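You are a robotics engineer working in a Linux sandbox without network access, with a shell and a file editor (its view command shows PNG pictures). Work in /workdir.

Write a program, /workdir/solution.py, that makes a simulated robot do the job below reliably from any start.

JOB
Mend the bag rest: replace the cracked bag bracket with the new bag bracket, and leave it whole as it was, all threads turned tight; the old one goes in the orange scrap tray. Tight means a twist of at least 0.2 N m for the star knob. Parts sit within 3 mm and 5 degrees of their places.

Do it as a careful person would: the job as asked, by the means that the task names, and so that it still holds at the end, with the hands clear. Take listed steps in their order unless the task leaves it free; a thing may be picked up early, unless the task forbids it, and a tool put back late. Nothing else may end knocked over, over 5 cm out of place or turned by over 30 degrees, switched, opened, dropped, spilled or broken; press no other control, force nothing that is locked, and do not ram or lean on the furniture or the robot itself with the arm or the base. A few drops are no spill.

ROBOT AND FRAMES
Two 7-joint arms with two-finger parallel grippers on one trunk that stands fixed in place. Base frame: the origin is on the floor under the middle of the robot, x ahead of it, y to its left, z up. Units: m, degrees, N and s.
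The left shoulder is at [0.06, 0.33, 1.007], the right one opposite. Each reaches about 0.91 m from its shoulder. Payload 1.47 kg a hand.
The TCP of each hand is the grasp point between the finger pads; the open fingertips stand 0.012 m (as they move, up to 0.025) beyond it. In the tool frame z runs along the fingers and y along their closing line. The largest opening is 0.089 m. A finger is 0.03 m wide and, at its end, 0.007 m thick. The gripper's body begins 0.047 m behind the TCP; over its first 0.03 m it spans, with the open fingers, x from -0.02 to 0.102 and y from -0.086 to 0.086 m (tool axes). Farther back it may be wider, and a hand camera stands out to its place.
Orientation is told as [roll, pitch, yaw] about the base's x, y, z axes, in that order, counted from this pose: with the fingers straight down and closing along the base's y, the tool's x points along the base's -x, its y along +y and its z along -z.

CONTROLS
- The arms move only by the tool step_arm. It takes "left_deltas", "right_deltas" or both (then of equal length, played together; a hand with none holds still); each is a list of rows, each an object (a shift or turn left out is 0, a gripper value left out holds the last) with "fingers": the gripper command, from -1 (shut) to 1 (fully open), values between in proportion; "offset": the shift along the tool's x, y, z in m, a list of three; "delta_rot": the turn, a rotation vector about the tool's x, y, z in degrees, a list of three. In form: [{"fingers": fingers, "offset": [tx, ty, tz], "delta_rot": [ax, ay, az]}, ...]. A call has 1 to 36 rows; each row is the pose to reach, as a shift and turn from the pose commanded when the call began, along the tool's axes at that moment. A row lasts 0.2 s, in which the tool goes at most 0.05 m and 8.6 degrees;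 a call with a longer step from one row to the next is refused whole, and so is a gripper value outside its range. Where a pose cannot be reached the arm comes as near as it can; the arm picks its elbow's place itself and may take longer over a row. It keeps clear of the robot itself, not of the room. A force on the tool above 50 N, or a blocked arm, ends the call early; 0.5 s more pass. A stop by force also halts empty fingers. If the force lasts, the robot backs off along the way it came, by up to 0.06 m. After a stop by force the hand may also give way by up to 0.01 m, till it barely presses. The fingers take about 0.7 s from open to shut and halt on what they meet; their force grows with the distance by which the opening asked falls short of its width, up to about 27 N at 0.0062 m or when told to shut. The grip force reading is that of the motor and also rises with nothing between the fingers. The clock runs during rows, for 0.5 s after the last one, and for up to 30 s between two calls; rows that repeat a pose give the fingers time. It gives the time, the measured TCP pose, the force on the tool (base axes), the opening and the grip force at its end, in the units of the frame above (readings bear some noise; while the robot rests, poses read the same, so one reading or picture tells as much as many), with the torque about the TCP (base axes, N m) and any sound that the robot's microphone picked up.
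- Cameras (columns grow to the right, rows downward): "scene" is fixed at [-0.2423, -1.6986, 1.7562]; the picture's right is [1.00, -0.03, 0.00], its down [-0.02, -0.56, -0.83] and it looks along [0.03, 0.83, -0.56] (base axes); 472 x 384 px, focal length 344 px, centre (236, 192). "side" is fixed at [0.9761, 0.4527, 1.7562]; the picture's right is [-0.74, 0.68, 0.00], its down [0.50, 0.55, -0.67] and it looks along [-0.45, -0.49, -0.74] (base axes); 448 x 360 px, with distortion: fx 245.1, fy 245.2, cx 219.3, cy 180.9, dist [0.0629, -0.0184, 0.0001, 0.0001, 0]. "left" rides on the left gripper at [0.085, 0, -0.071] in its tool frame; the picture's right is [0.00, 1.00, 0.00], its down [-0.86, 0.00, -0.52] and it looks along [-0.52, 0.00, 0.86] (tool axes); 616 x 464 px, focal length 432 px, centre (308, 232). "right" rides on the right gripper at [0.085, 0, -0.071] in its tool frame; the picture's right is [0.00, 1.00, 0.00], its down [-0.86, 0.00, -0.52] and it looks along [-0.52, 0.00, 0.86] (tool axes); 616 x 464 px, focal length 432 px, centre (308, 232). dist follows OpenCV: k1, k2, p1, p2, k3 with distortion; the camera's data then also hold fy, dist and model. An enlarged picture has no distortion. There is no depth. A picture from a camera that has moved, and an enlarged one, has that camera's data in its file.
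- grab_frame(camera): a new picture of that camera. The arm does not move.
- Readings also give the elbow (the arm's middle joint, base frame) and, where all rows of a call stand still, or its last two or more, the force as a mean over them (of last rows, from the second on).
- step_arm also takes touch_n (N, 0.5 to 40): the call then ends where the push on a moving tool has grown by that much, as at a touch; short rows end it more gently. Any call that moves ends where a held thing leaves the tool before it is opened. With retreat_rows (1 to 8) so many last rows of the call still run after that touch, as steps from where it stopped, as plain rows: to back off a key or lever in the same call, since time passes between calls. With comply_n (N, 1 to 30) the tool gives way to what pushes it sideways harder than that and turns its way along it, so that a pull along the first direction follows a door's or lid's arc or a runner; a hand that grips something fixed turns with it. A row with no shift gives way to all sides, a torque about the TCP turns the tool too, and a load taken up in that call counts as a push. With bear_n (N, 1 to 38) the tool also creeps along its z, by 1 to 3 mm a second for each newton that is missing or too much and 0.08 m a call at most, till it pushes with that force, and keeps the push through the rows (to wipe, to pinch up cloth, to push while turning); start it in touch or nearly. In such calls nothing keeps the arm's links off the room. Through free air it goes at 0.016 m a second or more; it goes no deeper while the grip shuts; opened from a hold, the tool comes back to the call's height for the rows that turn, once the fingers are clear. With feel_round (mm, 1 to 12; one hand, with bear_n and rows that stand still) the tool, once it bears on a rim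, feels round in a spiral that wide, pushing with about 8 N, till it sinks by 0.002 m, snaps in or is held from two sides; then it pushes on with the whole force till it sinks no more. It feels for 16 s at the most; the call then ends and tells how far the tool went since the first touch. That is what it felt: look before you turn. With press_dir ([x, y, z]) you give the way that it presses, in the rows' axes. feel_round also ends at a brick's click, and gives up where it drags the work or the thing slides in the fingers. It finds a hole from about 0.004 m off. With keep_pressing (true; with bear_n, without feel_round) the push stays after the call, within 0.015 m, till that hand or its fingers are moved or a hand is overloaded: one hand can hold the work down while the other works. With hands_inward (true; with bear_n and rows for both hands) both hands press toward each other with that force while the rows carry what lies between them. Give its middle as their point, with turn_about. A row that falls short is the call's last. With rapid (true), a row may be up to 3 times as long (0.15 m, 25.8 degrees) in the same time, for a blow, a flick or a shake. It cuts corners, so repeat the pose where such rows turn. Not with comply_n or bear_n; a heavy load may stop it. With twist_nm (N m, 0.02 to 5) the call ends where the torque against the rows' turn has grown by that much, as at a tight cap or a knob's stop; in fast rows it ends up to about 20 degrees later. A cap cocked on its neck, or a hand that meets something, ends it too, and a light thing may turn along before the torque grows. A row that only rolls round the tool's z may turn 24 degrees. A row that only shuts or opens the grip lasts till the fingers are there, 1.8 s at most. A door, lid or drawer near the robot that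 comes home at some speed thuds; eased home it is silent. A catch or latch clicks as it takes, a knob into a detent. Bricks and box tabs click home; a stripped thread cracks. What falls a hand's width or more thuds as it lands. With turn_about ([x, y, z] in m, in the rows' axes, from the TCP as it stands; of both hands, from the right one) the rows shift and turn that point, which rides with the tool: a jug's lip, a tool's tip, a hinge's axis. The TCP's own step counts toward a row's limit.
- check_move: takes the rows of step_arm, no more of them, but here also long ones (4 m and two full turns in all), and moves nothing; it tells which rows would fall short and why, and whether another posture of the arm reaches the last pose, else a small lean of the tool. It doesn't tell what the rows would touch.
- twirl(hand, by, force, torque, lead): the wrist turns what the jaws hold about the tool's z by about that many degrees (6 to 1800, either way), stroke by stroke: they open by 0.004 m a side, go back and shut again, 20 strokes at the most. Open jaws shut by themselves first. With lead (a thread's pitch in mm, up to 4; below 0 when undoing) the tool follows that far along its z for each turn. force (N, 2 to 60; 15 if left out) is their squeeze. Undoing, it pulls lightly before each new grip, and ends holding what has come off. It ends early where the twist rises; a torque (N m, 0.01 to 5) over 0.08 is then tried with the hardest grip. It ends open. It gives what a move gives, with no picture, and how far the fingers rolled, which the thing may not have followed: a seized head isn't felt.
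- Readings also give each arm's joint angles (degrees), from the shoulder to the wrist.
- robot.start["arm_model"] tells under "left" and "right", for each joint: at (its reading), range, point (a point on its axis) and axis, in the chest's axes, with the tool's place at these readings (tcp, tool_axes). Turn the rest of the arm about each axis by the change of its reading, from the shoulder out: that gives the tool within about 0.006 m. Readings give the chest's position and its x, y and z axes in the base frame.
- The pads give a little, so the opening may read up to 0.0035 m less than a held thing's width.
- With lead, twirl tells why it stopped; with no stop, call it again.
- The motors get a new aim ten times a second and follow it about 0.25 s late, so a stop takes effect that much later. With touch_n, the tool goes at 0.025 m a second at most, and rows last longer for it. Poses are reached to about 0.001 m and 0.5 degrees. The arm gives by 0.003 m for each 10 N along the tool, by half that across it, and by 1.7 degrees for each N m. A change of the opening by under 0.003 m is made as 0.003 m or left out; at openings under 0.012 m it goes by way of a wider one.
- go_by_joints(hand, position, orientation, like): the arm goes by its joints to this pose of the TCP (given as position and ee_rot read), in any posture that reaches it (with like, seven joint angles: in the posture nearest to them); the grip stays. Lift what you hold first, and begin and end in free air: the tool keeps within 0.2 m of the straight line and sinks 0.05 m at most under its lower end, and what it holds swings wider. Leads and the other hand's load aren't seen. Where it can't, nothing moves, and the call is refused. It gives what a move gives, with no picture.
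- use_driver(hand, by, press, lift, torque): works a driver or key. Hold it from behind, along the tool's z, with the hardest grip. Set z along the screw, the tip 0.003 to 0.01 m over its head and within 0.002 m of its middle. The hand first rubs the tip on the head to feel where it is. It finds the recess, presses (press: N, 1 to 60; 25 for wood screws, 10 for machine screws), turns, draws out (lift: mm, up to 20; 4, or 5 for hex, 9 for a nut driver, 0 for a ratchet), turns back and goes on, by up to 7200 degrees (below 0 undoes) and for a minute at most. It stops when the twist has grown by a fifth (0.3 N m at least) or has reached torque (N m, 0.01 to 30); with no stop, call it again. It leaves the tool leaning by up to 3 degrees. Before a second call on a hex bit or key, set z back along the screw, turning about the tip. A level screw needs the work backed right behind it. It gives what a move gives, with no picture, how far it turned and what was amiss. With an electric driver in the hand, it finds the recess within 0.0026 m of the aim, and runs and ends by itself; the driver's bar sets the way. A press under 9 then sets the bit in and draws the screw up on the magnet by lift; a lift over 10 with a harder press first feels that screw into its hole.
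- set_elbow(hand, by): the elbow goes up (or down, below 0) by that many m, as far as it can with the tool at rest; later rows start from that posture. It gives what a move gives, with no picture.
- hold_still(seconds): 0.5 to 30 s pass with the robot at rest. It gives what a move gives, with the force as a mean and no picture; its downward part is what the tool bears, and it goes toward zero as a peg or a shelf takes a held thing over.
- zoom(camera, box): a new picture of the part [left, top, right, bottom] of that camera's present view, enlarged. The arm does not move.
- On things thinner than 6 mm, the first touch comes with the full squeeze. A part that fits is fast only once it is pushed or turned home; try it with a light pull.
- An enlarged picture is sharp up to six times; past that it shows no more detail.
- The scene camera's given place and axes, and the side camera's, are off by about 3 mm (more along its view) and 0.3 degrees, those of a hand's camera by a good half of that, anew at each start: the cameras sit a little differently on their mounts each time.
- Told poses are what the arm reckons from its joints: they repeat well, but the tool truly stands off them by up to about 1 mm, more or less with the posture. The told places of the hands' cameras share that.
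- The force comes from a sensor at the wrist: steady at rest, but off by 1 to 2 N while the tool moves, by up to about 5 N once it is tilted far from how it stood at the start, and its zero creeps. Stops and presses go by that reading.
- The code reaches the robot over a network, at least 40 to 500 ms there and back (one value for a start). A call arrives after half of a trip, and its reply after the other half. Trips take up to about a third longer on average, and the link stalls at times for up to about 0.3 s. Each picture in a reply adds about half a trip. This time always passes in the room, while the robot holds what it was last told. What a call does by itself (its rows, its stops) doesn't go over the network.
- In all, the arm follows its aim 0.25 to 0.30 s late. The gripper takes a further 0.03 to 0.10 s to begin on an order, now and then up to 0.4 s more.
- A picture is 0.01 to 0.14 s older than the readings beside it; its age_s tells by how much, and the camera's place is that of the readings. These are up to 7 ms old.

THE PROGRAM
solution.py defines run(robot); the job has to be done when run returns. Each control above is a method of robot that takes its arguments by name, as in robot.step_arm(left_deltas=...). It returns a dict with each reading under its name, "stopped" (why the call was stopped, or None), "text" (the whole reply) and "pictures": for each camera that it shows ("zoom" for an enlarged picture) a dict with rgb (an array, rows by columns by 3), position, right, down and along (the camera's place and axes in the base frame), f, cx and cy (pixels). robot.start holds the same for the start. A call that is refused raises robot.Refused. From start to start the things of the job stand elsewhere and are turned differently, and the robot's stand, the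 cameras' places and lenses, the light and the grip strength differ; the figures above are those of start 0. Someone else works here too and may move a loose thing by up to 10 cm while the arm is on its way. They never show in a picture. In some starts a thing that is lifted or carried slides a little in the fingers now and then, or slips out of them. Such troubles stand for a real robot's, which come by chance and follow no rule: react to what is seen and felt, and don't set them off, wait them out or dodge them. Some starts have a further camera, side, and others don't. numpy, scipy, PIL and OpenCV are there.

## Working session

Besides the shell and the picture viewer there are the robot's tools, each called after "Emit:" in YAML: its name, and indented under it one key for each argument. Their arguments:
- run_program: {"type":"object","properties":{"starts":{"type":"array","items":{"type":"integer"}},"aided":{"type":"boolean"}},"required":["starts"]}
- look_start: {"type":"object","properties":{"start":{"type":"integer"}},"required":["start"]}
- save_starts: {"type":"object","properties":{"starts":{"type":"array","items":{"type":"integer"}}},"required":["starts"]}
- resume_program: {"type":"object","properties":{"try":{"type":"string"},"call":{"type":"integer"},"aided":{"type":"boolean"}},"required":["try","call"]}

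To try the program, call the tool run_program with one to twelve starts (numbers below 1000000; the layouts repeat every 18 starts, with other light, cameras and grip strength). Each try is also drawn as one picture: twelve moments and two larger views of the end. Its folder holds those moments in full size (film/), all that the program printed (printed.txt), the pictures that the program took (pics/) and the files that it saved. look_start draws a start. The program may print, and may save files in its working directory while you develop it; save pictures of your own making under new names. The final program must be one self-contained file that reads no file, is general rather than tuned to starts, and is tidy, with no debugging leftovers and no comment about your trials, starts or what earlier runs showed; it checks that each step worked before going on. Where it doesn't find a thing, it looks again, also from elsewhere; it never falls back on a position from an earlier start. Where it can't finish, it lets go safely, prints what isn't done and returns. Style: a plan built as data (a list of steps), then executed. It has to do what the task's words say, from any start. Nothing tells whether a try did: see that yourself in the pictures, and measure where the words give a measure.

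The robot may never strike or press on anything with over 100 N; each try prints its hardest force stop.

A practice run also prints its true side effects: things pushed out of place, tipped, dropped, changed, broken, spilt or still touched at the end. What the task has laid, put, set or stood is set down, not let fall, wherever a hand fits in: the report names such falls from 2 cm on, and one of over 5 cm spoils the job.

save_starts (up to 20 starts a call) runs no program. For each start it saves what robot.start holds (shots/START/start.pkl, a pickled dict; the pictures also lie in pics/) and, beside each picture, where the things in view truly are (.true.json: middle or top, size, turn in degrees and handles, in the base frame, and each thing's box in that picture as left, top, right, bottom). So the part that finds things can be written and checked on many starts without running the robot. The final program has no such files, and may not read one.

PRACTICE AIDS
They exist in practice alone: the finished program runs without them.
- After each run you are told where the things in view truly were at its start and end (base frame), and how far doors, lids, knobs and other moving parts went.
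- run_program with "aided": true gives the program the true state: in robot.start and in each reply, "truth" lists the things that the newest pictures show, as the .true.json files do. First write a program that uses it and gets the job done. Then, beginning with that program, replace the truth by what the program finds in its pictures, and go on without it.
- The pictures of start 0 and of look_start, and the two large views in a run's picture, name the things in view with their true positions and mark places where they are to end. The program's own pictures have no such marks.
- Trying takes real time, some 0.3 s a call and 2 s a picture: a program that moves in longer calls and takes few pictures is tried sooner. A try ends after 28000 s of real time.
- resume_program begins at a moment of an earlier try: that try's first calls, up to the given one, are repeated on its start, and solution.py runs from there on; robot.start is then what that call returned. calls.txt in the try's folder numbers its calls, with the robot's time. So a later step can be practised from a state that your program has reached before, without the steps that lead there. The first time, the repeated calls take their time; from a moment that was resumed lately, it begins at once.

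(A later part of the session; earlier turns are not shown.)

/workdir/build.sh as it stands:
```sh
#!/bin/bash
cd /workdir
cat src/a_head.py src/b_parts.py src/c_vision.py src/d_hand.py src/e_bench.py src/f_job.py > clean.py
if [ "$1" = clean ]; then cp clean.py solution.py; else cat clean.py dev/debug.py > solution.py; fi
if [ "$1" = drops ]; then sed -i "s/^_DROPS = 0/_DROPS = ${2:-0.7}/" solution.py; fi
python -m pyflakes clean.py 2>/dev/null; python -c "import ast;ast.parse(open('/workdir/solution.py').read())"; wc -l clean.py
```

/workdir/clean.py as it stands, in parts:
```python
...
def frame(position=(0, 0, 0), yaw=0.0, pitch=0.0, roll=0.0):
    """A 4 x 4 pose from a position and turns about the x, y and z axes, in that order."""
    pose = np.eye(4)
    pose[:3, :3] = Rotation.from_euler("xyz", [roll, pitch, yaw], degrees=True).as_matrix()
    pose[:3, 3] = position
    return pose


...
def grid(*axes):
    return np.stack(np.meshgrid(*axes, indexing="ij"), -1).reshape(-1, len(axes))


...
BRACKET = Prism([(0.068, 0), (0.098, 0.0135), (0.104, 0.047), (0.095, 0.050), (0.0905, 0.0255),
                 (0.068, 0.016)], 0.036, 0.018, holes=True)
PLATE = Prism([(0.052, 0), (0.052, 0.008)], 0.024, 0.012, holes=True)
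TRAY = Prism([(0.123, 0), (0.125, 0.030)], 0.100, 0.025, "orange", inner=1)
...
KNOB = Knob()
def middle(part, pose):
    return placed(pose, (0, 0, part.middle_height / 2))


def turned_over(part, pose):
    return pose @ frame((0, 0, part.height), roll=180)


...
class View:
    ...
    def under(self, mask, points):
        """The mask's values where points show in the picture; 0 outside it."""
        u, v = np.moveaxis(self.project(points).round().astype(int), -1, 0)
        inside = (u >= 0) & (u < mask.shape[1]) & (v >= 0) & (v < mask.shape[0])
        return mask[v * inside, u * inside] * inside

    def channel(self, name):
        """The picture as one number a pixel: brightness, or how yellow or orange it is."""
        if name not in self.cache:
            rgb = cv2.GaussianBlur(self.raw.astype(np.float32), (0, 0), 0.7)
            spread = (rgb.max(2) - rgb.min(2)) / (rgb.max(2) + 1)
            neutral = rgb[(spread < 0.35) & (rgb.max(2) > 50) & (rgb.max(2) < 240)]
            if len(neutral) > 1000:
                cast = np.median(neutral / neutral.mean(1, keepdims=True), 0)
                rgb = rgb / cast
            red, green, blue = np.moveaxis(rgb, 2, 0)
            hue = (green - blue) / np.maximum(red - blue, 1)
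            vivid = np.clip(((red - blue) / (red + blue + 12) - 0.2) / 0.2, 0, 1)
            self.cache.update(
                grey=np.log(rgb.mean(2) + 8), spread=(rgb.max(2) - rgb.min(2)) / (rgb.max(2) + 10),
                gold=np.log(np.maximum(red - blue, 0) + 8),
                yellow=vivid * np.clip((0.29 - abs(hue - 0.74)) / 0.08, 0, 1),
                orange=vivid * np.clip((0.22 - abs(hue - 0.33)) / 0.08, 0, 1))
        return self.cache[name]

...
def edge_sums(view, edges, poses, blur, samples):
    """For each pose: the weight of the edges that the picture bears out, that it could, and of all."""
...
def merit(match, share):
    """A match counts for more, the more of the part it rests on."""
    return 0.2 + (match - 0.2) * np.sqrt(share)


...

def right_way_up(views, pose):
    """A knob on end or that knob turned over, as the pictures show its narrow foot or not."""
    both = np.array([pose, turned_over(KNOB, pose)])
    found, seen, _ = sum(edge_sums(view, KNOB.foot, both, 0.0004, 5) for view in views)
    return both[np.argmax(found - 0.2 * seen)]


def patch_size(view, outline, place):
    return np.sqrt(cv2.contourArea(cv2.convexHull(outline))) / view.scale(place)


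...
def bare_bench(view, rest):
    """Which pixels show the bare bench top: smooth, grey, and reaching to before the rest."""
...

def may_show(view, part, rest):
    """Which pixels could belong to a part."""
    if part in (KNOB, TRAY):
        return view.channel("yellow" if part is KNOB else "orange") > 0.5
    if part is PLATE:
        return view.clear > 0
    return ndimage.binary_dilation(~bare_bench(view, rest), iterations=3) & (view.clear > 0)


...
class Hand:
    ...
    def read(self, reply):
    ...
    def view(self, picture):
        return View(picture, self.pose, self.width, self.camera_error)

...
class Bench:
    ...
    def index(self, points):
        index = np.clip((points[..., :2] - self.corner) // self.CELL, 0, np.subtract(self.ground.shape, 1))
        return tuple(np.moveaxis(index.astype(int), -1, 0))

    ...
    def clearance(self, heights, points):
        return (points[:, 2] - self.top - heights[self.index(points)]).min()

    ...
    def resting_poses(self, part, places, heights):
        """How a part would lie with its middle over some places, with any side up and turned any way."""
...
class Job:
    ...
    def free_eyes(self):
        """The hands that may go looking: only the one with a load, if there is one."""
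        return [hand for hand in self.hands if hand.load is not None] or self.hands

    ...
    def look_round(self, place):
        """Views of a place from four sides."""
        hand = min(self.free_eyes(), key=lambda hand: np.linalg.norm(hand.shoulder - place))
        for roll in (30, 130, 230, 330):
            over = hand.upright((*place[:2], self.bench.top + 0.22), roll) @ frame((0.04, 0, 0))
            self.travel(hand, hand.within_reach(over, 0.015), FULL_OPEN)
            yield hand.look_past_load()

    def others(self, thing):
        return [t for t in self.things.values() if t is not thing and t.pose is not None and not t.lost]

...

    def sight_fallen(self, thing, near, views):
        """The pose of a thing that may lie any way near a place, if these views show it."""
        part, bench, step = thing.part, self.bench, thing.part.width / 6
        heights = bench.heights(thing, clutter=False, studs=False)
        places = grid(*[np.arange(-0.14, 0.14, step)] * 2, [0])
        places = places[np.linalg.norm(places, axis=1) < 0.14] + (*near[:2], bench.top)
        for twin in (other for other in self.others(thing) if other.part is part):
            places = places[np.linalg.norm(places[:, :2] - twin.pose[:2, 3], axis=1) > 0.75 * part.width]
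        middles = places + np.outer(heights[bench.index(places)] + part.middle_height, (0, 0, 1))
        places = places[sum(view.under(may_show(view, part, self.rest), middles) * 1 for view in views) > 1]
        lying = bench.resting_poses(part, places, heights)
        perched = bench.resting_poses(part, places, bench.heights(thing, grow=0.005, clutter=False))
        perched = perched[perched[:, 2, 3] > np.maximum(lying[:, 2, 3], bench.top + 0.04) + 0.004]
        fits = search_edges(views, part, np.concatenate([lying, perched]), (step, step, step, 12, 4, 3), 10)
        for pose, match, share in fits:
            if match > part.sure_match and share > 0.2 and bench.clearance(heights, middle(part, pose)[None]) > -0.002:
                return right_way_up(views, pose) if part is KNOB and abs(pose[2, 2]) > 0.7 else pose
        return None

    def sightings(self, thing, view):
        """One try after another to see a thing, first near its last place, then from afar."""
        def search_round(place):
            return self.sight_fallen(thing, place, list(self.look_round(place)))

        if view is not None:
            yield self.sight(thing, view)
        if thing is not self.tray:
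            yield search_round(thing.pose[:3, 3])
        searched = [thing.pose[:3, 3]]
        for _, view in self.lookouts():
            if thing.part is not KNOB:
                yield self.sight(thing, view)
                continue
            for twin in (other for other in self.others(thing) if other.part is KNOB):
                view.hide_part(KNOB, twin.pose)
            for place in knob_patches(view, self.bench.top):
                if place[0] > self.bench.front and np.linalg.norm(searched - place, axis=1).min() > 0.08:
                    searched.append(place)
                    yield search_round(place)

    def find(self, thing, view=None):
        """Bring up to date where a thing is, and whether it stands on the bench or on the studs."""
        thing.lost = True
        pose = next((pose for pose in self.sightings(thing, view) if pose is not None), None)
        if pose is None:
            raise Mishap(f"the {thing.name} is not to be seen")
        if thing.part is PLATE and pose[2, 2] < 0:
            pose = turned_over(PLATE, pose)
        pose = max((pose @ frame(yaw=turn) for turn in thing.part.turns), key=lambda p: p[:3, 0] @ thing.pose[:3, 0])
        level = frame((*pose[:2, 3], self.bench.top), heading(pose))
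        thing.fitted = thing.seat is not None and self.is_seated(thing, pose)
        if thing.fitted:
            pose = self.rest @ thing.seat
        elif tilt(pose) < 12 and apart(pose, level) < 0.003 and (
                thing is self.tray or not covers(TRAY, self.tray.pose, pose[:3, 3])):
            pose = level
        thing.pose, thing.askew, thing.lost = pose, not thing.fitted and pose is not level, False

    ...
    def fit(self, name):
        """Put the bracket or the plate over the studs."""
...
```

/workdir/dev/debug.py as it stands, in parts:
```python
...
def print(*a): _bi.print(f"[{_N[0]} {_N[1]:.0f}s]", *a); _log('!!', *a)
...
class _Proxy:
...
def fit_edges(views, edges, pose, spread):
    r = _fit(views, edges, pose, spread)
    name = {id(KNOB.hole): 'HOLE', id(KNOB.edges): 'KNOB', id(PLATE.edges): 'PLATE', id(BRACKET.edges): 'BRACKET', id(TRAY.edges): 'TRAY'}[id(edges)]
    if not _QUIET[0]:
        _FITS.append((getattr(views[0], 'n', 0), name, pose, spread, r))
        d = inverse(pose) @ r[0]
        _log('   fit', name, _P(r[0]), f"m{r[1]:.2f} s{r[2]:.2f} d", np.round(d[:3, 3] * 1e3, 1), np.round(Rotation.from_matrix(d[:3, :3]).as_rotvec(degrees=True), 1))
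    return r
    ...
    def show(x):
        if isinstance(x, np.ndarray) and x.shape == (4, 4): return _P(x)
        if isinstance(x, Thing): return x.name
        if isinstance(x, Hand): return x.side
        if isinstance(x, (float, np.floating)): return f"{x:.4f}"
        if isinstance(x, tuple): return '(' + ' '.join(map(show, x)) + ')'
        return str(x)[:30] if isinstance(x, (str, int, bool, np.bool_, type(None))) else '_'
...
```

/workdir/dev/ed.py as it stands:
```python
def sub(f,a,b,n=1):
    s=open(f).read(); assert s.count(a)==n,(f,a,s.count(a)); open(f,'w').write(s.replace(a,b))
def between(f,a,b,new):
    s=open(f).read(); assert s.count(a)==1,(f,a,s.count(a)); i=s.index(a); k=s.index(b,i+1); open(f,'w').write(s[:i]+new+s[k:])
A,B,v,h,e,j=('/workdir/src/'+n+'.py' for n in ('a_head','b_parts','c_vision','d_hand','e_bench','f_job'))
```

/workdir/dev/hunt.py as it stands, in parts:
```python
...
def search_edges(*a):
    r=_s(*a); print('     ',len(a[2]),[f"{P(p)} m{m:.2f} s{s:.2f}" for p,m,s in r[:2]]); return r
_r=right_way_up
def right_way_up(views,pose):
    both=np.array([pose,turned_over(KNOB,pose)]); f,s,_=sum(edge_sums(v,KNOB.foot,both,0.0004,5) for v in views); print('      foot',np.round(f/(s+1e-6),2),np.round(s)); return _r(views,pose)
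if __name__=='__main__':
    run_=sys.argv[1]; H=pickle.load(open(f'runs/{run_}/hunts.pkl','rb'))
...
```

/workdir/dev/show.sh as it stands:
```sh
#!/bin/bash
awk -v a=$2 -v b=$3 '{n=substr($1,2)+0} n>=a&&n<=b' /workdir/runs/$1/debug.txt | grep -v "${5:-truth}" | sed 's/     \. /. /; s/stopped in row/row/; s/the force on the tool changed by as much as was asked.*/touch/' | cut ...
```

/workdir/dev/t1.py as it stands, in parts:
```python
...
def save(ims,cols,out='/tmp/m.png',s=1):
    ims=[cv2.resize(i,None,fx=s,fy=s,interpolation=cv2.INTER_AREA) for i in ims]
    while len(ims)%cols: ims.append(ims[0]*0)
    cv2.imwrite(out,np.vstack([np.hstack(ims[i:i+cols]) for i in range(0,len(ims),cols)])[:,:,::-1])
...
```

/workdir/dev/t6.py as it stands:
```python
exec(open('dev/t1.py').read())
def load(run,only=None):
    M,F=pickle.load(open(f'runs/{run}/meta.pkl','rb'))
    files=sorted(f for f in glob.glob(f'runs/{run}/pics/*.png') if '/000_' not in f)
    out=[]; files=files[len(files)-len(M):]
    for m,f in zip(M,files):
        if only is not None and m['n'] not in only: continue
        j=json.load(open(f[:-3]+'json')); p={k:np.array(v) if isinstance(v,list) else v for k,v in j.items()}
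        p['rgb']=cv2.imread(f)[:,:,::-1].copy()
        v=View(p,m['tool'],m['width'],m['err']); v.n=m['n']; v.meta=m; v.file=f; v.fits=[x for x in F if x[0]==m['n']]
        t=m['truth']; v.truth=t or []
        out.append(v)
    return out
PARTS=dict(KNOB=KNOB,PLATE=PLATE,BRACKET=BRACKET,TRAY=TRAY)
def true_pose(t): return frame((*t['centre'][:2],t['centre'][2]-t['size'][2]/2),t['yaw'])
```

View /tmp/ov.png

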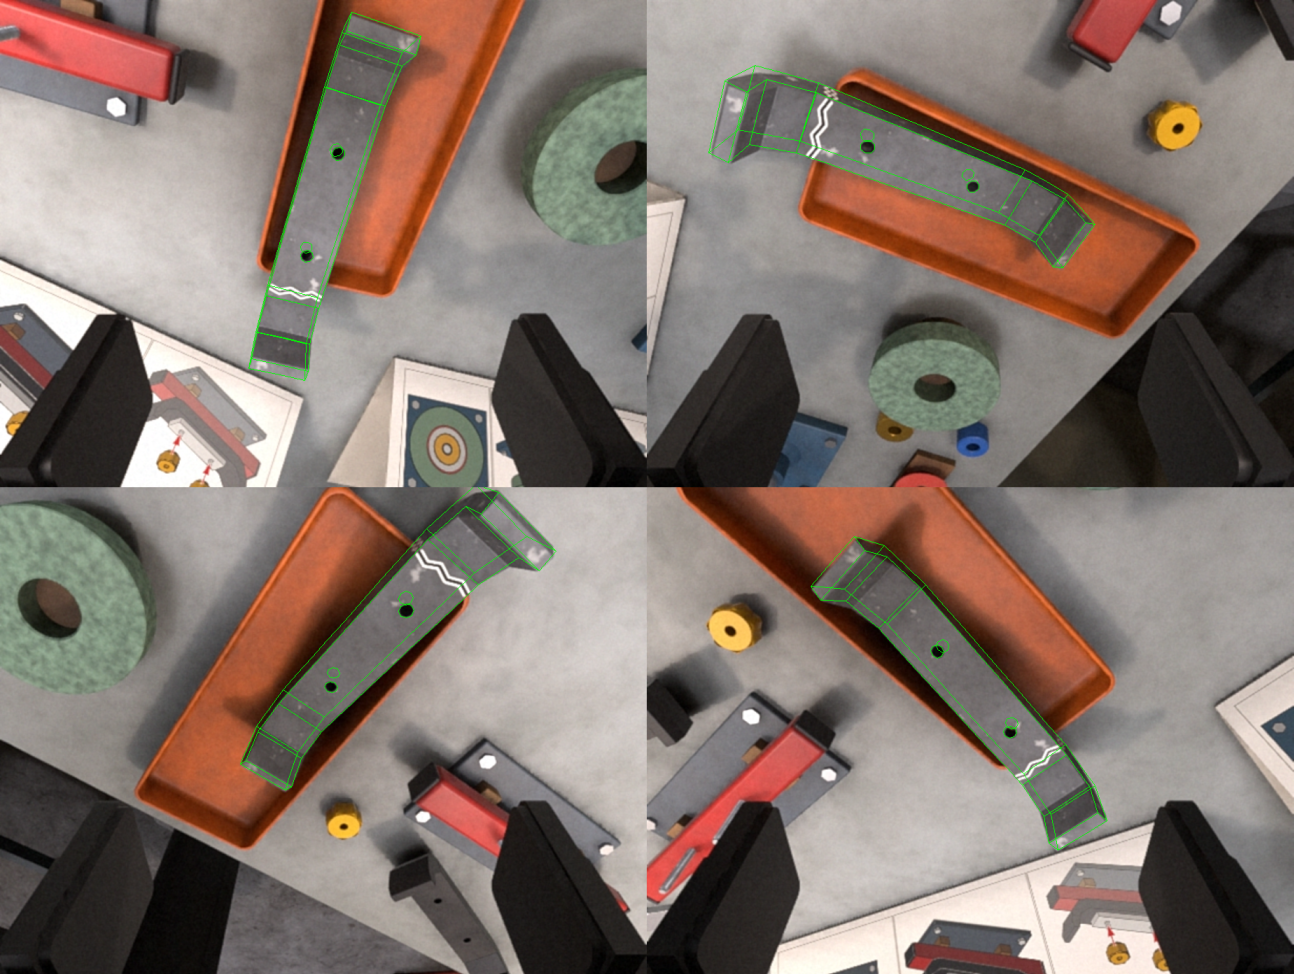

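```bash
cd /workdir && python - <<'EOF'
import pickle,numpy as np
print([(np.round(h['near'],3)) for h in pickle.load(open(f'/workdir/runs/025_start60/hunts.pkl','rb'))])
EOF
dev/show.sh 025_start57 155 172 260 xx | sed 's/truth.*old/truth old/' | cut -c1-210; echo; dev/show.sh 025_start63 55 64 260 xx | cut -c1-230; echo;  dev/show.sh 025_start68 190 203 300 xx | sed 's/truth.*old/truth old/' | cut -c1-230
```

```text
[array([ 0.675, -0.013,  0.84 ]), array([0.729, 0.182, 0.794]), array([0.729, 0.182, 0.794]), array([0.729, 0.182, 0.794]), array([0.729, 0.182, 0.794])]
[155 372s]    truth old(0.679,-0.007,0.820 y-96 t0) tray(0.657,0.181,0.740 y17 t0)
[156 373s] . l set_ 0 {'hand': 'left', 'by': 0.3} [0.6827, 0.0617, 0.9587] [0.0, 0.1, -155.8] F [0.3, 0.1, 0.0] Tz -0.01 w 0.0888 g 0 j 37,51,-30,47,23,86,39  left hand out of reach, approached as far as the ar
[157 377s] . l step 18  [0.6513, 0.0668, 0.9587] [0.1, -0.1, -56.0] F [0.3, 0.1, 0.1] Tz -0.01 w 0.0888 g 0 j 50,45,-46,64,31,82,134  
[158 377s]    truth old(0.679,-0.007,0.820 y-96 t0) tray(0.657,0.181,0.740 y17 t0)
[158 377s]    search 4 218005 20.2s ['(0.6798,-0.0053,0.8348 y83.9 t179.8) m0.45 s0.93', '(0.6702,0.1228,0.7747 y16.4 t78.6) m0.28 s0.78', '(0.6683,0.1209,0.7806 y16.7 t78.7) m0.28 s0.79']
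[158 377s]  < sight_fallen cracked bracket _ _ -> (0.6798,-0.0053,0.8348 y83.9 t179.8)
[158 377s]  < choose_grip cracked bracket tray -> (left (0.0416,-0.0000,-0.0148 y180.0 t0.0))
[159 409s] . l set_ 0 {'hand': 'left', 'by': 0.3} [0.6525, 0.0681, 0.959] [0.2, 0.1, -55.9] F [1.0, 1.1, -0.4] Tz 0.0 w 0.0888 g 0 j 39,40,-25,65,16,78,140  left hand out of reach, approached as far as the arm 
[160 415s] . l step 26  [0.6772, 0.043, 0.9416] [-0.1, 0.1, 133.7] F [0.2, 0.3, 0.2] Tz 0.0 w 0.056 g 0 j 23,48,5,50,-4,82,-20  
[161 417s] . l step 9  [0.6839, 0.0368, 0.937] [-0.1, 0.3, 84.0] F [0.0, 0.3, -0.3] Tz -0.01 w 0.056 g 0 j 20,53,12,44,-10,84,-68  
[162 420s] . l step 9 {'touch_n': 4} [0.6843, 0.0365, 0.9017] [-0.1, 0.3, 84.0] F [0.0, 0.3, 0.1] Tz 0.0 w 0.056 g 0 j 19,52,12,51,-10,77,-67  
[163 423s] . l step 14 {'touch_n': 4} [0.6841, 0.0363, 0.8493] [-0.1, 0.2, 84.0] F [0.2, 0.3, 0.4] Tz 0.0 w 0.056 g 0 j 19,53,12,58,-10,70,-66  
[164 425s] . l step 1  [0.6841, 0.0362, 0.8493] [-0.1, 0.2, 84.0] F [0.4, 0.2, 0.4] Tz 0.0 w 0.036 g 26 j 19,53,12,58,-10,70,-66  
[165 426s] . l step 3 {'touch_n': 12} [0.6843, 0.0363, 0.8637] [0.0, 0.2, 84.0] F [0.4, 0.2, -1.1] Tz -0.01 w 0.036 g 26 j 19,53,12,56,-10,72,-67  
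[165 426s]  < pick_up cracked bracket tray -> left
[166 430s] . l step 14  [0.6973, 0.1971, 0.8492] [0.1, -0.1, 17.1] F [0.7, 0.1, -0.8] Tz 0.0 w 0.036 g 27 j -4,45,24,75,-18,64,-141  
[166 430s]  < carry left tray -> (0.6572,0.1841,0.7929 y16.9 t179.9)
[167 430s]    truth old(0.656,0.184,0.820 y-163 t0) tray(0.657,0.181,0.740 y17 t0)
[167 430s]    fit BRACKET (0.6567,0.1853,0.8350 y16.9 t179.8) m0.54 s0.56 d [-0.6 -0.6 -0.5] [-0.  -0.2  0.1]
[167 430s]    fit BRACKET (0.6567,0.1853,0.8349 y16.9 t179.8) m0.54 s0.56 d [-0.6 -0.6 -0.5] [-0.  -0.1  0.1]
[167 430s]  < check_grip left -> True
[168 430s]    truth old(0.656,0.184,0.820 y-163 t0) tray(0.657,0.181,0.740 y17 t0)
[168 430s]    fit TRAY (0.6583,0.1831,0.7389 y17.0 t0.0) m0.82 s0.25 d [ 0.8 -1.3  0. ] [0. 0. 0.]
[169 432s] . l step 1  [0.6988, 0.1952, 0.8418] [0.1, -0.1, 17.1] F [0.5, 0.1, -1.1] Tz 0.0 w 0.036 g 26 j -4,46,23,75,-19,63,-141  
[170 437s] . l step 24 {'touch_n': 3} [0.6987, 0.1945, 0.7951] [0.1, -0.1, 17.1] F [0.2, 0.3, -0.8] Tz -0.01 w 0.036 g 26 j -3,49,22,77,-20,58,-140  
[171 438s] . l step 2  [0.6986, 0.1951, 0.8274] [0.0, 0.0, 17.1] F [0.6, 0.2, -1.3] Tz 0.0 w 0.036 g 26 j -4,47,23,76,-19,62,-141  
[171 438s] !! Trouble (lay the cracked bracket in the scrap tray): nothing bears the cracked bracket
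[171 438s] == let go safely
[172 440s] . l hold 0 {'seconds': 0.5} [0.6988, 0.1951, 0.8273] [0.1, -0.1, 17.1] F [0.4, 0.5, -1.0] Tz -0.01 w 0.036 g 26 j -4,47,23,76,-19,62,-141  
[172 440s] !! Trouble (let go safely): this grip does not bring the cracked bracket to the bench
[172 440s] == let go safely

[55 127s]    truth new(0.624,-0.158,0.740 y-99 t0) plate(0.730,-0.125,0.798 y-90 t0) knob(0.730,-0.091,0.806 y-90 t0) knob(0.664,-0.182,0.753 y104 t90) old(0.730,-0.125,0.782 y-90 t0) tray(0.704,0.092,0.740 y-6 t0)
[55 127s]    search 4 1577 4.1s ['(0.6720,-0.1805,0.7508 y102.5 t93.3) m0.71 s1.00', '(0.6717,-0.1813,0.7514 y100.9 t91.2) m0.71 s1.00', '(0.6720,-0.1800,0.7508 y105.1 t93.4) m0.71 s1.00']
[55 127s]  < sight_fallen first knob _ _ -> (0.6720,-0.1805,0.7508 y102.5 t93.3)
[55 127s]  < choose_grip first knob bench -> (left (-0.0146,0.0253,0.0168 y-60.0 t105.0))
[56 138s] . r step 26  [0.5285, -0.2936, 1.0136] [-0.3, -0.1, -146.6] F [-0.3, -0.2, -0.1] Tz -0.01 w 0.0884 g 0 j 11,-1,-6,111,0,71,-29  
[57 142s] . r step 18  [0.4198, -0.3495, 1.0505] [0.1, -0.1, -33.5] F [-0.1, -0.2, -0.2] Tz -0.01 w 0.0884 g 0 j 18,-24,-17,126,-7,78,-143  
[58 143s] . l set_ 0 {'hand': 'left', 'by': 0.3} [0.4197, 0.3497, 1.0501] [0.2, 0.0, 33.1] F [-0.1, 0.1, -0.2] Tz 0.01 w 0.0888 g 0 j 14,-24,-14,126,-6,78,-144  left hand out of reach, approached as far as the arm can: row 1
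[59 150s] . l step 29  [0.6314, -0.1703, 0.8278] [-13.6, -17.9, 16.8] F [-0.6, -0.3, 0.5] Tz 0.03 w 0.0462 g 0 j 40,54,4,67,-17,40,-112  
[60 152s] . l step 9 {'touch_n': 4} [0.6449, -0.1759, 0.7955] [-13.6, -17.8, 16.8] F [-0.5, -0.6, 0.6] Tz 0.05 w 0.0462 g 0 j 40,60,4,60,-17,40,-112  
[61 153s] . l step 1  [0.6447, -0.1758, 0.7954] [-13.5, -17.9, 16.8] F [-0.5, -0.6, 0.6] Tz 0.05 w 0.0462 g 0 j 40,60,4,60,-17,40,-112  
[62 154s] . l step 1  [0.6446, -0.1753, 0.7964] [-14.0, -17.7, 16.9] F [-0.6, -0.6, 0.6] Tz 0.05 w 0.0462 g 0 j 40,60,4,61,-17,39,-112  
[63 155s] . l step 1  [0.6446, -0.175, 0.7965] [-14.1, -17.7, 16.9] F [-0.6, -0.4, 0.6] Tz 0.04 w 0.0462 g 0 j 40,60,4,61,-17,39,-112  
[64 156s] . l step 6 {'touch_n': 4} [0.6498, -0.1775, 0.7889] [-14.0, -17.8, 16.9] F [-0.2, -0.4, 2.3] Tz 0.05 w 0.0462 g 0 j 40,62,4,58,-17,40,-113 STOP row 6 (left hand): touch
[64 156s] !! Trouble (unscrew the first knob): the fingers met something on their way round the first knob
[64 156s] == let go safely

[190 498s] . l step 18  [0.6831, 0.0638, 0.9586] [0.1, -0.1, -155.6] F [0.1, -0.1, 0.3] Tz -0.02 w 0.0888 g 0 j 31,49,-18,48,14,85,42  
[191 498s]    truth old(0.724,0.047,0.744 y170 t0) tray(0.742,0.063,0.740 y-7 t0)
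[192 503s] . l step 18  [0.6803, 0.0563, 0.9584] [0.1, 0.1, -55.7] F [-0.1, 0.3, 0.2] Tz -0.02 w 0.0888 g 0 j 38,52,-34,46,26,87,139  
[193 503s]    truth old(0.724,0.047,0.744 y170 t0) tray(0.742,0.063,0.740 y-7 t0)
[193 503s]    search 4 221890 21.4s ['(0.7143,0.0091,0.7504 y169.5 t105.7) m0.37 s0.95', '(0.7059,0.0109,0.7514 y169.8 t104.0) m0.36 s0.96', '(0.7344,0.0125,0.7740 y171.0 t105.7) m0.36 s0.90']
[193 503s]  < sight_fallen cracked bracket _ _ -> None
[194 539s] . l step 26  [0.6043, 0.0529, 1.0429] [-0.2, 0.1, 134.5] F [-0.2, 0.1, 0.0] Tz -0.01 w 0.0888 g 0 j 34,29,-10,66,5,86,-21  
[195 544s] . l step 21  [0.5446, 0.0498, 1.1104] [-0.1, -0.1, 0.1] F [0.0, 0.1, 0.3] Tz 0.0 w 0.0888 g 0 j 22,19,11,69,-3,92,-148  
[196 544s]    truth old(0.724,0.047,0.744 y170 t0) tray(0.742,0.063,0.740 y-7 t0)
[196 544s]    fit BRACKET (0.7121,0.0129,0.7387 y44.6 t0.0) m0.14 s1.00 d [-4.5 -4.9  0. ] [0.  0.  3.3]
[196 544s]    search 1 69476 1.8s ['(0.7251,0.0460,0.7387 y169.3 t0.0) m0.56 s1.00', '(0.7252,0.0460,0.7387 y169.3 t0.0) m0.56 s1.00', '(0.7231,0.0341,0.7387 y172.7 t0.0) m0.37 s1.00']
[196 544s]    crack None
[196 544s]  < sight cracked bracket _ -> (0.7251,0.0460,0.7387 y169.3 t0.0)
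[196 544s]  < choose_grip cracked bracket tray -> (left (0.0283,0.0000,0.0310 y-0.0 t150.0))
[197 553s] . l step 26  [0.7095, 0.0485, 0.8454] [-0.1, 30.1, 169.3] F [0.2, 0.0, -0.8] Tz -0.03 w 0.0561 g 0 j 48,42,-27,95,23,19,1  
[198 554s] . l step 2  [0.7095, 0.0489, 0.8454] [-0.1, 30.1, 169.2] F [0.1, 0.0, -0.9] Tz -0.03 w 0.0561 g 0 j 48,42,-27,95,23,19,1  
[199 556s] . l step 9 {'touch_n': 4} [0.7274, 0.045, 0.8152] [-0.1, 30.1, 169.3] F [0.3, 0.2, -0.8] Tz -0.04 w 0.0561 g 0 j 45,48,-25,90,24,18,1  
[200 557s] . l step 1  [0.7273, 0.0451, 0.8152] [-0.1, 30.1, 169.3] F [0.4, 0.2, -0.7] Tz -0.04 w 0.0561 g 0 j 45,48,-25,90,24,18,1  
[201 558s] . l step 1  [0.7271, 0.0452, 0.8142] [-0.1, 30.1, 169.3] F [0.2, 0.1, -0.9] Tz -0.03 w 0.0561 g 0 j 45,48,-25,90,24,18,0  
[202 559s] . l step 1  [0.7271, 0.0452, 0.8143] [-0.1, 30.1, 169.3] F [0.4, 0.1, -0.9] Tz -0.04 w 0.0561 g 0 j 45,48,-25,90,24,18,0  
[203 561s] . l step 13 {'touch_n': 4} [0.7397, 0.0441, 0.7963] [0.2, 30.4, 169.5] F [1.1, 0.9, 1.1] Tz -0.01 w 0.0561 g 0 j 43,52,-23,86,25,17,0 STOP row 8 (left hand): touch
[203 561s] !! Trouble (lay the cracked bracket in the scrap tray): the fingers met something on their way round the cracked bracket
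[203 561s] == let go safely
```

```bash
cd /workdir && cp -r src dev/src_025 && cat > /tmp/e1.py <<'EOF'
exec(open('/workdir/dev/ed.py').read())
sub(B,'return pose @ frame((0, 0, part.height), roll=180)','return pose @ frame((0, 0, part.middle_height), roll=180)')
sub(B,'(0.068, 0.016)], 0.036, 0.018, holes=True)','(0.068, 0.016)], 0.036, 0.018, "light", holes=True)')
sub(v,'''                grey=np.log(rgb.mean(2) + 8), spread=(rgb.max(2) - rgb.min(2)) / (rgb.max(2) + 10),
                gold=np.log(np.maximum(red - blue, 0) + 8),''','''                grey=np.log(rgb.mean(2) + 8), light=np.log(np.maximum(red, rgb.mean(2)) + 8),
                spread=(rgb.max(2) - rgb.min(2)) / (rgb.max(2) + 10), gold=np.log(np.maximum(red - blue, 0) + 8),''')
between(j,'    def sight_fallen(self, thing, near, views):','    def sightings(self','''    def sight_fallen(self, thing, near, views):
        """The pose of a thing that may lie any way near a place, if these views show it."""
        part, bench, step = thing.part, self.bench, thing.part.width / 6
        heights, spread = bench.heights(thing, clutter=False, studs=False), (step, step, step, 12, 4, 3)
        for nearest, farthest in ((0, 0.13), (0.12, 0.23)):
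            places = grid(*[np.arange(-farthest, farthest, step)] * 2, [0])
            distances = np.linalg.norm(places, axis=1)
            places = places[(distances >= nearest) & (distances < farthest)] + (*near[:2], bench.top)
            for twin in (other for other in self.others(thing) if other.part is part):
                places = places[np.linalg.norm(places[:, :2] - twin.pose[:2, 3], axis=1) > 0.75 * part.width]
            middles = places + np.outer(heights[bench.index(places)] + part.middle_height, (0, 0, 1))
            places = places[sum(view.under(may_show(view, part, self.rest), middles) * 1 for view in views) > 1]
            lying = bench.resting_poses(part, places, heights)
            perched = bench.resting_poses(part, places, bench.heights(thing, grow=0.01, clutter=False))
            perched = perched[perched[:, 2, 3] > np.maximum(lying[:, 2, 3], bench.top + 0.04) + 0.004]
            for pose, match, share in search_edges(views, part, np.concatenate([lying, perched]), spread, 10):
                if match > part.sure_match and share > 0.2 and bench.clearance(heights, middle(part, pose)[None]) > -0.002:
                    return right_way_up(views, part, pose)
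        return None

''')
between(v,'def right_way_up(views, pose):','def patch_size','''def right_way_up(views, part, pose):
    """The pose, or the part turned over in the same place if the pictures bear that out better."""
    both = np.array([pose, turned_over(part, pose)])
    if part is BRACKET:
        fits = [fit_edges(views, part.edges, pose, (0.003, 0.002, 0.002, 3, 2, 1)) for pose in both]
        return max(fits, key=lambda fit: merit(*fit[1:]))[0]
    if part is PLATE:
        return both[np.argmax(both[:, 2, 2])]
    if abs(pose[2, 2]) > 0.7:
        found, seen, _ = sum(edge_sums(view, KNOB.foot, both, 0.0004, 5) for view in views)
        return both[np.argmax(found - 0.2 * seen)]
    return pose


''')
sub(j,'''        if thing.part is PLATE and pose[2, 2] < 0:
            pose = turned_over(PLATE, pose)
''','')
sub(j,'''        hand = min(self.free_eyes(), key=lambda hand: np.linalg.norm(hand.shoulder - place))
''','''        hand = min(self.free_eyes(), key=lambda hand: np.linalg.norm(hand.shoulder - place) + 0.15 * (hand.rest is None))
''')
EOF
python /tmp/e1.py && ./build.sh && python - <<'EOF'
s=open('/workdir/dev/hunt.py').read()
i=s.index('_r=right_way_up'); k=s.index("if __name__")
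open('/workdir/dev/hunt.py','w').write(s[:i]+s[k:])
EOF
export OMP_NUM_THREADS=1; python - <<'EOF'
import pickle,glob
for r in sorted(glob.glob('/workdir/runs/02[2-5]*/hunts.pkl')):
    print(r.split('/')[-2],[(k,h['name'][:7],h['found'] is not None) for k,h in enumerate(pickle.load(open(r,'rb')))])
EOF
(timeout 550 python dev/hunt.py 025_start55 1; timeout 300 python dev/hunt.py 025_start60 1 ) > /tmp/a.txt 2>&1 &
(timeout 280 python dev/hunt.py 025_start57 2; timeout 280 python dev/hunt.py 025_start68 5 ) > /tmp/b.txt 2>&1; wait; cat /tmp/a.txt /tmp/b.txt | cut -c1-260
```

```text
1525 clean.py
022_start36 [(0, 'first k', True), (1, 'clamp p', True), (2, 'cracked', True), (3, 'new bra', True), (4, 'clamp p', True), (5, 'clamp p', True), (6, 'clamp p', True), (7, 'first k', True), (8, 'first k', True), (9, 'first k', True), (10, 'first k', True), (11, 'first k', True), (12, 'first k', True), (13, 'first k', True), (14, 'first k', True), (15, 'first k', True), (16, 'first k', True), (17, 'first k', True), (18, 'first k', True), (19, 'first k', True), (20, 'first k', True), (21, 'first k', True), (22, 'first k', True), (23, 'first k', True), (24, 'first k', True), (25, 'first k', True), (26, 'first k', True), (27, 'first k', True), (28, 'first k', True), (29, 'first k', True), (30, 'first k', True), (31, 'first k', True), (32, 'first k', True), (33, 'first k', True), (34, 'first k', True), (35, 'first k', True), (36, 'first k', True), (37, 'first k', True), (38, 'first k', True), (39, 'first k', True), (40, 'first k', True), (41, 'first k', True), (42, 'first k', True), (43, 'first k', True), (44, 'first k', True), (45, 'first k', True), (46, 'first k', True), (47, 'first k', True)]
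022_start37 [(0, 'first k', False), (1, 'first k', False), (2, 'first k', False), (3, 'first k', False)]
022_start40 [(0, 'second ', True), (1, 'clamp p', True), (2, 'clamp p', True), (3, 'clamp p', True), (4, 'clamp p', True), (5, 'new bra', True), (6, 'new bra', True), (7, 'clamp p', True), (8, 'clamp p', True), (9, 'clamp p', True), (10, 'clamp p', True)]
022_start47 [(0, 'first k', False), (1, 'first k', False), (2, 'first k', False), (3, 'first k', False)]
023_start36 [(0, 'first k', True), (1, 'first k', True), (2, 'first k', True), (3, 'first k', True), (4, 'first k', True), (5, 'first k', True), (6, 'first k', True), (7, 'first k', True), (8, 'first k', True), (9, 'first k', True), (10, 'first k', True), (11, 'first k', True), (12, 'first k', True)]
024_start40 [(0, 'clamp p', True), (1, 'clamp p', True), (2, 'clamp p', True)]
025_start54 [(0, 'clamp p', True), (1, 'new bra', True), (2, 'second ', True)]
025_start55 [(0, 'clamp p', True), (1, 'cracked', False), (2, 'cracked', False), (3, 'cracked', False), (4, 'cracked', False)]
025_start57 [(0, 'first k', True), (1, 'cracked', True)]
025_start60 [(0, 'second ', True), (1, 'cracked', False), (2, 'cracked', False), (3, 'cracked', False), (4, 'cracked', False)]
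025_start62 [(0, 'clamp p', True), (1, 'clamp p', True), (2, 'cracked', False), (3, 'cracked', False), (4, 'cracked', False), (5, 'cracked', False)]
025_start63 [(0, 'first k', True), (1, 'first k', True), (2, 'first k', True), (3, 'first k', True)]
025_start67 [(0, 'second ', True)]
025_start68 [(0, 'second ', True), (1, 'second ', True), (2, 'second ', True), (3, 'clamp p', True), (4, 'cracked', False), (5, 'cracked', False), (6, 'cracked', False), (7, 'cracked', False)]
      284155 ['(0.7222,-0.1184,0.8037 y90.0 t111.8) m0.35 s0.62', '(0.7074,-0.0992,0.7980 y89.3 t67.7) m0.34 s0.65']
      336170 ['(0.5568,0.1930,0.7507 y89.0 t67.0) m0.40 s0.43', '(0.4488,0.0212,0.7705 y12.1 t93.2) m0.39 s0.40']
1 119 cracked bracket None was None truth [([0.702, 0.002, 0.767], -147, 179)] 93s way 
      225693 ['(0.7359,0.1825,0.7566 y-179.8 t11.9) m0.54 s0.99', '(0.7325,0.1822,0.7730 y0.2 t167.7) m0.44 s0.98']
1 145 cracked bracket (0.7362,0.1825,0.7566 y-179.8 t12.3) was None truth [([0.728, 0.183, 0.783], 0, 12)] 36s way [0. 0. 0.]
Traceback (most recent call last):
  File "/workdir/dev/hunt.py", line 23, in <module>
    h=H[k]; V={v.n:v for v in load(run_,h['ns'])}; job=make(h); th=job.things[h['name']]; th.lost=True; t=time.process_time()
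      ~^^^
IndexError: list index out of range
      230382 ['(0.7144,0.0043,0.7525 y169.3 t111.5) m0.37 s0.93', '(0.7106,0.0050,0.7525 y169.0 t111.4) m0.36 s0.94']
      202814 ['(0.7038,-0.1193,0.8007 y88.1 t102.3) m0.31 s0.43', '(0.6607,-0.0881,0.8114 y88.2 t111.6) m0.30 s0.49']
5 215 cracked bracket None was None truth [([0.723, 0.043, 0.769], 169, 0)] 66s way 
```

```bash
cd /workdir && cat > /tmp/e2.py <<'EOF'
exec(open('/workdir/dev/ed.py').read())
between(v,'def may_show(view, part, rest):','\n\n\n' if False else '    return ndimage.binary_dilation(~bare','''def may_show(view, part, rest):
    """Which pixels could belong to a part."""
    if part in (KNOB, TRAY):
        return view.channel("yellow" if part is KNOB else "orange") > 0.5
    grey = view.channel("spread") < 0.35
''')
sub(v,'''    return ndimage.binary_dilation(~bare_bench(view, rest), iterations=3) & (view.clear > 0)
''','''    if part is BRACKET:
        grey &= ~bare_bench(view, rest)
    return ndimage.binary_dilation(grey, iterations=3) & (view.clear > 0)


def plausible(views, masks, part, poses):
    """The poses in which a part's middle line shows, in all pictures, only where the part may show."""
    line = np.array([(share * part.length, 0, part.middle_height / 2, 1) for share in np.linspace(-0.3, 0.3, 6)])
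    points = (poses[:, :3] @ line.T).transpose(0, 2, 1)
    shown = sum(view.under(mask, points).sum(1) for view, mask in zip(views, masks))
    in_view = sum(view.under(view.clear, points).sum(1) for view in views)
    return poses[shown > (0.6 if part is KNOB else 0.85) * np.maximum(in_view, len(line))]
''')
sub(j,'''            places = places[sum(view.under(may_show(view, part, self.rest), middles) * 1 for view in views) > 1]
''','''            places = places[sum(view.under(mask, middles) * 1 for view, mask in zip(views, masks)) > 1]
''')
sub(j,'''        for nearest, farthest in (''','''        masks = [may_show(view, part, self.rest) for view in views]
        for nearest, farthest in (''')
sub(j,'''            for pose, match, share in search_edges(views, part, np.concatenate([lying, perched]), spread, 10):
''','''            poses = plausible(views, masks, part, np.concatenate([lying, perched]))
            for pose, match, share in search_edges(views, part, poses, spread, 12):
''')
EOF
python /tmp/e2.py && ./build.sh; export OMP_NUM_THREADS=1
(timeout 250 python dev/hunt.py 025_start55 0 1; timeout 300 python dev/hunt.py 025_start60 0 1;  timeout 200 python dev/hunt.py 025_start54 ) > /tmp/a.txt 2>&1 &
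(timeout 280 python dev/hunt.py 025_start57 0 1; timeout 280 python dev/hunt.py 025_start68 0 1 3 4 5 ) > /tmp/b.txt 2>&1; wait; cat /tmp/a.txt /tmp/b.txt | cut -c1-220
```

```text
1537 clean.py
      278466 ['(0.8174,-0.1133,0.7405 y77.7 t2.9) m0.62 s0.88', '(0.8100,-0.1113,0.7404 y78.4 t65.3) m0.38 s0.89']
0 91 clamp plate (0.8174,-0.1133,0.7405 y77.7 t2.9) was (0.8174,-0.1133,0.7405 y77.7 t2.8) truth [([0.818, -0.113, 0.744], -102, 180)] 31s way [0.015 0.    0.   ]
      211 ['(0.7021,-0.1051,0.7731 y90.3 t64.0) m0.35 s0.71', '(0.6994,-0.0950,0.7773 y88.4 t65.7) m0.33 s0.73']
      97004 ['(0.5568,0.1930,0.7507 y88.9 t67.0) m0.40 s0.43', '(0.4487,0.0213,0.7716 y12.1 t93.1) m0.39 s0.39']
1 119 cracked bracket None was None truth [([0.702, 0.002, 0.767], -147, 179)] 45s way 
      1974 ['(0.6797,0.0079,0.8141 y27.0 t23.6) m0.77 s1.00', '(0.6810,0.0068,0.8132 y147.3 t16.5) m0.75 s1.00']
0 96 second knob (0.6797,0.0079,0.8141 y27.0 t23.6) was (0.6794,0.0078,0.8141 y48.9 t24.2) truth [([0.683, 0.007, 0.824], -67, 28), ([0.603, 0.096, 0.749], -132, 0)] 5s way [0. 0. 0.]
      1352 ['(0.7362,0.1825,0.7565 y0.2 t12.1) m0.54 s0.99', '(0.6897,0.1493,0.7722 y-2.6 t110.7) m0.33 s0.93']
1 145 cracked bracket (0.7363,0.1825,0.7566 y0.2 t12.3) was None truth [([0.728, 0.183, 0.783], 0, 12)] 15s way [0. 0. 0.]
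      281232 ['(0.6809,0.0242,0.7961 y89.9 t0.7) m0.59 s1.00', '(0.6809,0.0241,0.7961 y89.9 t0.6) m0.59 s1.00']
0 108 clamp plate (0.6809,0.0242,0.7961 y89.9 t0.7) was (0.6809,0.0241,0.7961 y89.9 t0.7) truth [([0.68, 0.025, 0.802], -90, 0)] 31s way [0. 0. 0.]
      5627 ['(0.6757,-0.1792,0.7383 y12.4 t0.4) m0.66 s0.94', '(0.6757,-0.1791,0.7383 y12.3 t0.3) m0.66 s0.94']
1 155 new bracket (0.6757,-0.1792,0.7383 y12.4 t0.4) was (0.6756,-0.1793,0.7384 y12.4 t0.5) truth [([0.675, -0.178, 0.765], 13, 0)] 15s way [ 0.029 -0.008  0.   ]
      1044 ['(0.5507,-0.1331,0.7388 y144.3 t3.3) m0.79 s1.00', '(0.5491,-0.1328,0.7392 y96.8 t7.1) m0.78 s1.00']
2 263 second knob (0.5507,-0.1331,0.7388 y144.3 t3.3) was (0.5507,-0.1331,0.7388 y120.5 t3.0) truth [([0.551, -0.131, 0.749], -95, 0), ([0.68, -0.009, 0.815], -108, 0)] 5s way [0.014 0.004 0.   ]
      563 ['(0.6480,-0.0255,0.7470 y21.9 t3.1) m0.73 s1.00', '(0.6501,-0.0236,0.7469 y148.2 t8.3) m0.72 s1.00']
0 71 first knob (0.6480,-0.0255,0.7470 y21.9 t3.1) was (0.6483,-0.0248,0.7464 y96.7 t1.4) truth [([0.68, 0.009, 0.815], -90, 0), ([0.647, -0.026, 0.757], -67, 0)] 5s way [-0.043  0.012  0.   ]
      223 ['(0.6902,-0.0561,0.7903 y84.3 t109.6) m0.28 s0.81', '(0.6902,-0.0564,0.7904 y84.3 t109.7) m0.28 s0.81']
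      84365 ['(0.5054,0.1900,0.7446 y88.3 t58.6) m0.45 s0.40', '(0.7279,-0.1674,0.8264 y108.5 t146.7) m0.47 s0.35']
1 158 cracked bracket (0.5051,0.1901,0.7442 y88.4 t58.5) was (0.6798,-0.0053,0.8348 y83.9 t179.8) truth [([0.679, -0.007, 0.845], -96, 0)] 47s way [0.043 0.012 0.   ]
      744 ['(0.6436,-0.0683,0.7481 y119.0 t2.7) m0.77 s1.00', '(0.6424,-0.0690,0.7481 y144.1 t2.1) m0.77 s1.00']
0 82 second knob (0.6436,-0.0683,0.7481 y119.0 t2.7) was (0.6434,-0.0682,0.7480 y167.1 t2.5) truth [([0.643, -0.07, 0.757], -84, 0), ([0.582, -0.101, 0.749], -126, 0)] 5s way [-0.043  0.012  0.   ]
      541 ['(0.6463,-0.0654,0.7481 y167.2 t1.8) m0.70 s1.00', '(0.6464,-0.0653,0.7480 y119.3 t1.6) m0.70 s1.00']
1 100 second knob (0.6463,-0.0654,0.7481 y167.2 t1.8) was (0.6464,-0.0652,0.7482 y47.7 t1.6) truth [([0.647, -0.066, 0.757], -69, 0), ([0.582, -0.101, 0.749], -126, 0)] 5s way [-0.043  0.012  0.   ]
      306295 ['(0.6798,-0.1242,0.7972 y88.7 t1.4) m0.65 s1.00', '(0.6798,-0.1241,0.7972 y88.7 t1.0) m0.65 s1.00']
3 149 clamp plate (0.6798,-0.1242,0.7972 y88.7 t1.4) was (0.6798,-0.1242,0.7972 y88.7 t1.6) truth [([0.68, -0.125, 0.802], -91, 0)] 31s way [0. 0. 0.]
      431 ['(0.7114,0.0164,0.7654 y171.7 t110.8) m0.34 s0.95', '(0.7270,0.0646,0.7541 y169.5 t81.9) m0.32 s0.90']
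      24792 ['(0.5081,0.1223,0.7504 y89.9 t58.2) m0.41 s0.49', '(0.5067,0.0158,0.7489 y88.0 t58.3) m0.43 s0.42']
4 193 cracked bracket (0.5066,0.0158,0.7487 y88.0 t58.3) was None truth [([0.724, 0.047, 0.769], 170, 0)] 31s way [0.045 0.    0.   ]
      465 ['(0.7221,0.0429,0.7460 y168.9 t1.4) m0.55 s0.94', '(0.7656,0.0061,0.7678 y172.9 t115.9) m0.36 s0.82']
5 215 cracked bracket (0.7221,0.0430,0.7459 y168.9 t1.5) was None truth [([0.723, 0.043, 0.769], 169, 0)] 14s way [-0.023 -0.039  0.   ]
```

```bash
cd /workdir && cat > dev/masks.py <<'EOF'
exec(open('dev/hunt.py').read().split("if __name__")[0])
ims=[]
for run_,k in (('025_start55',1),('025_start57',1),('025_start68',4)):
    h=pickle.load(open(f'runs/{run_}/hunts.pkl','rb'))[k]; V=load(run_,h['ns'])
    for v in V:
        m=may_show(v,BRACKET,h['rest']); im=(255*(v.raw/255.)**0.7).astype(np.uint8); im[~m,1]=np.minimum(255,im[~m,1].astype(int)+70); ims.append(im)
save(ims,4,s=0.65)
EOF
OMP_NUM_THREADS=1 timeout 200 python dev/masks.py
```

```text
(no output)
```

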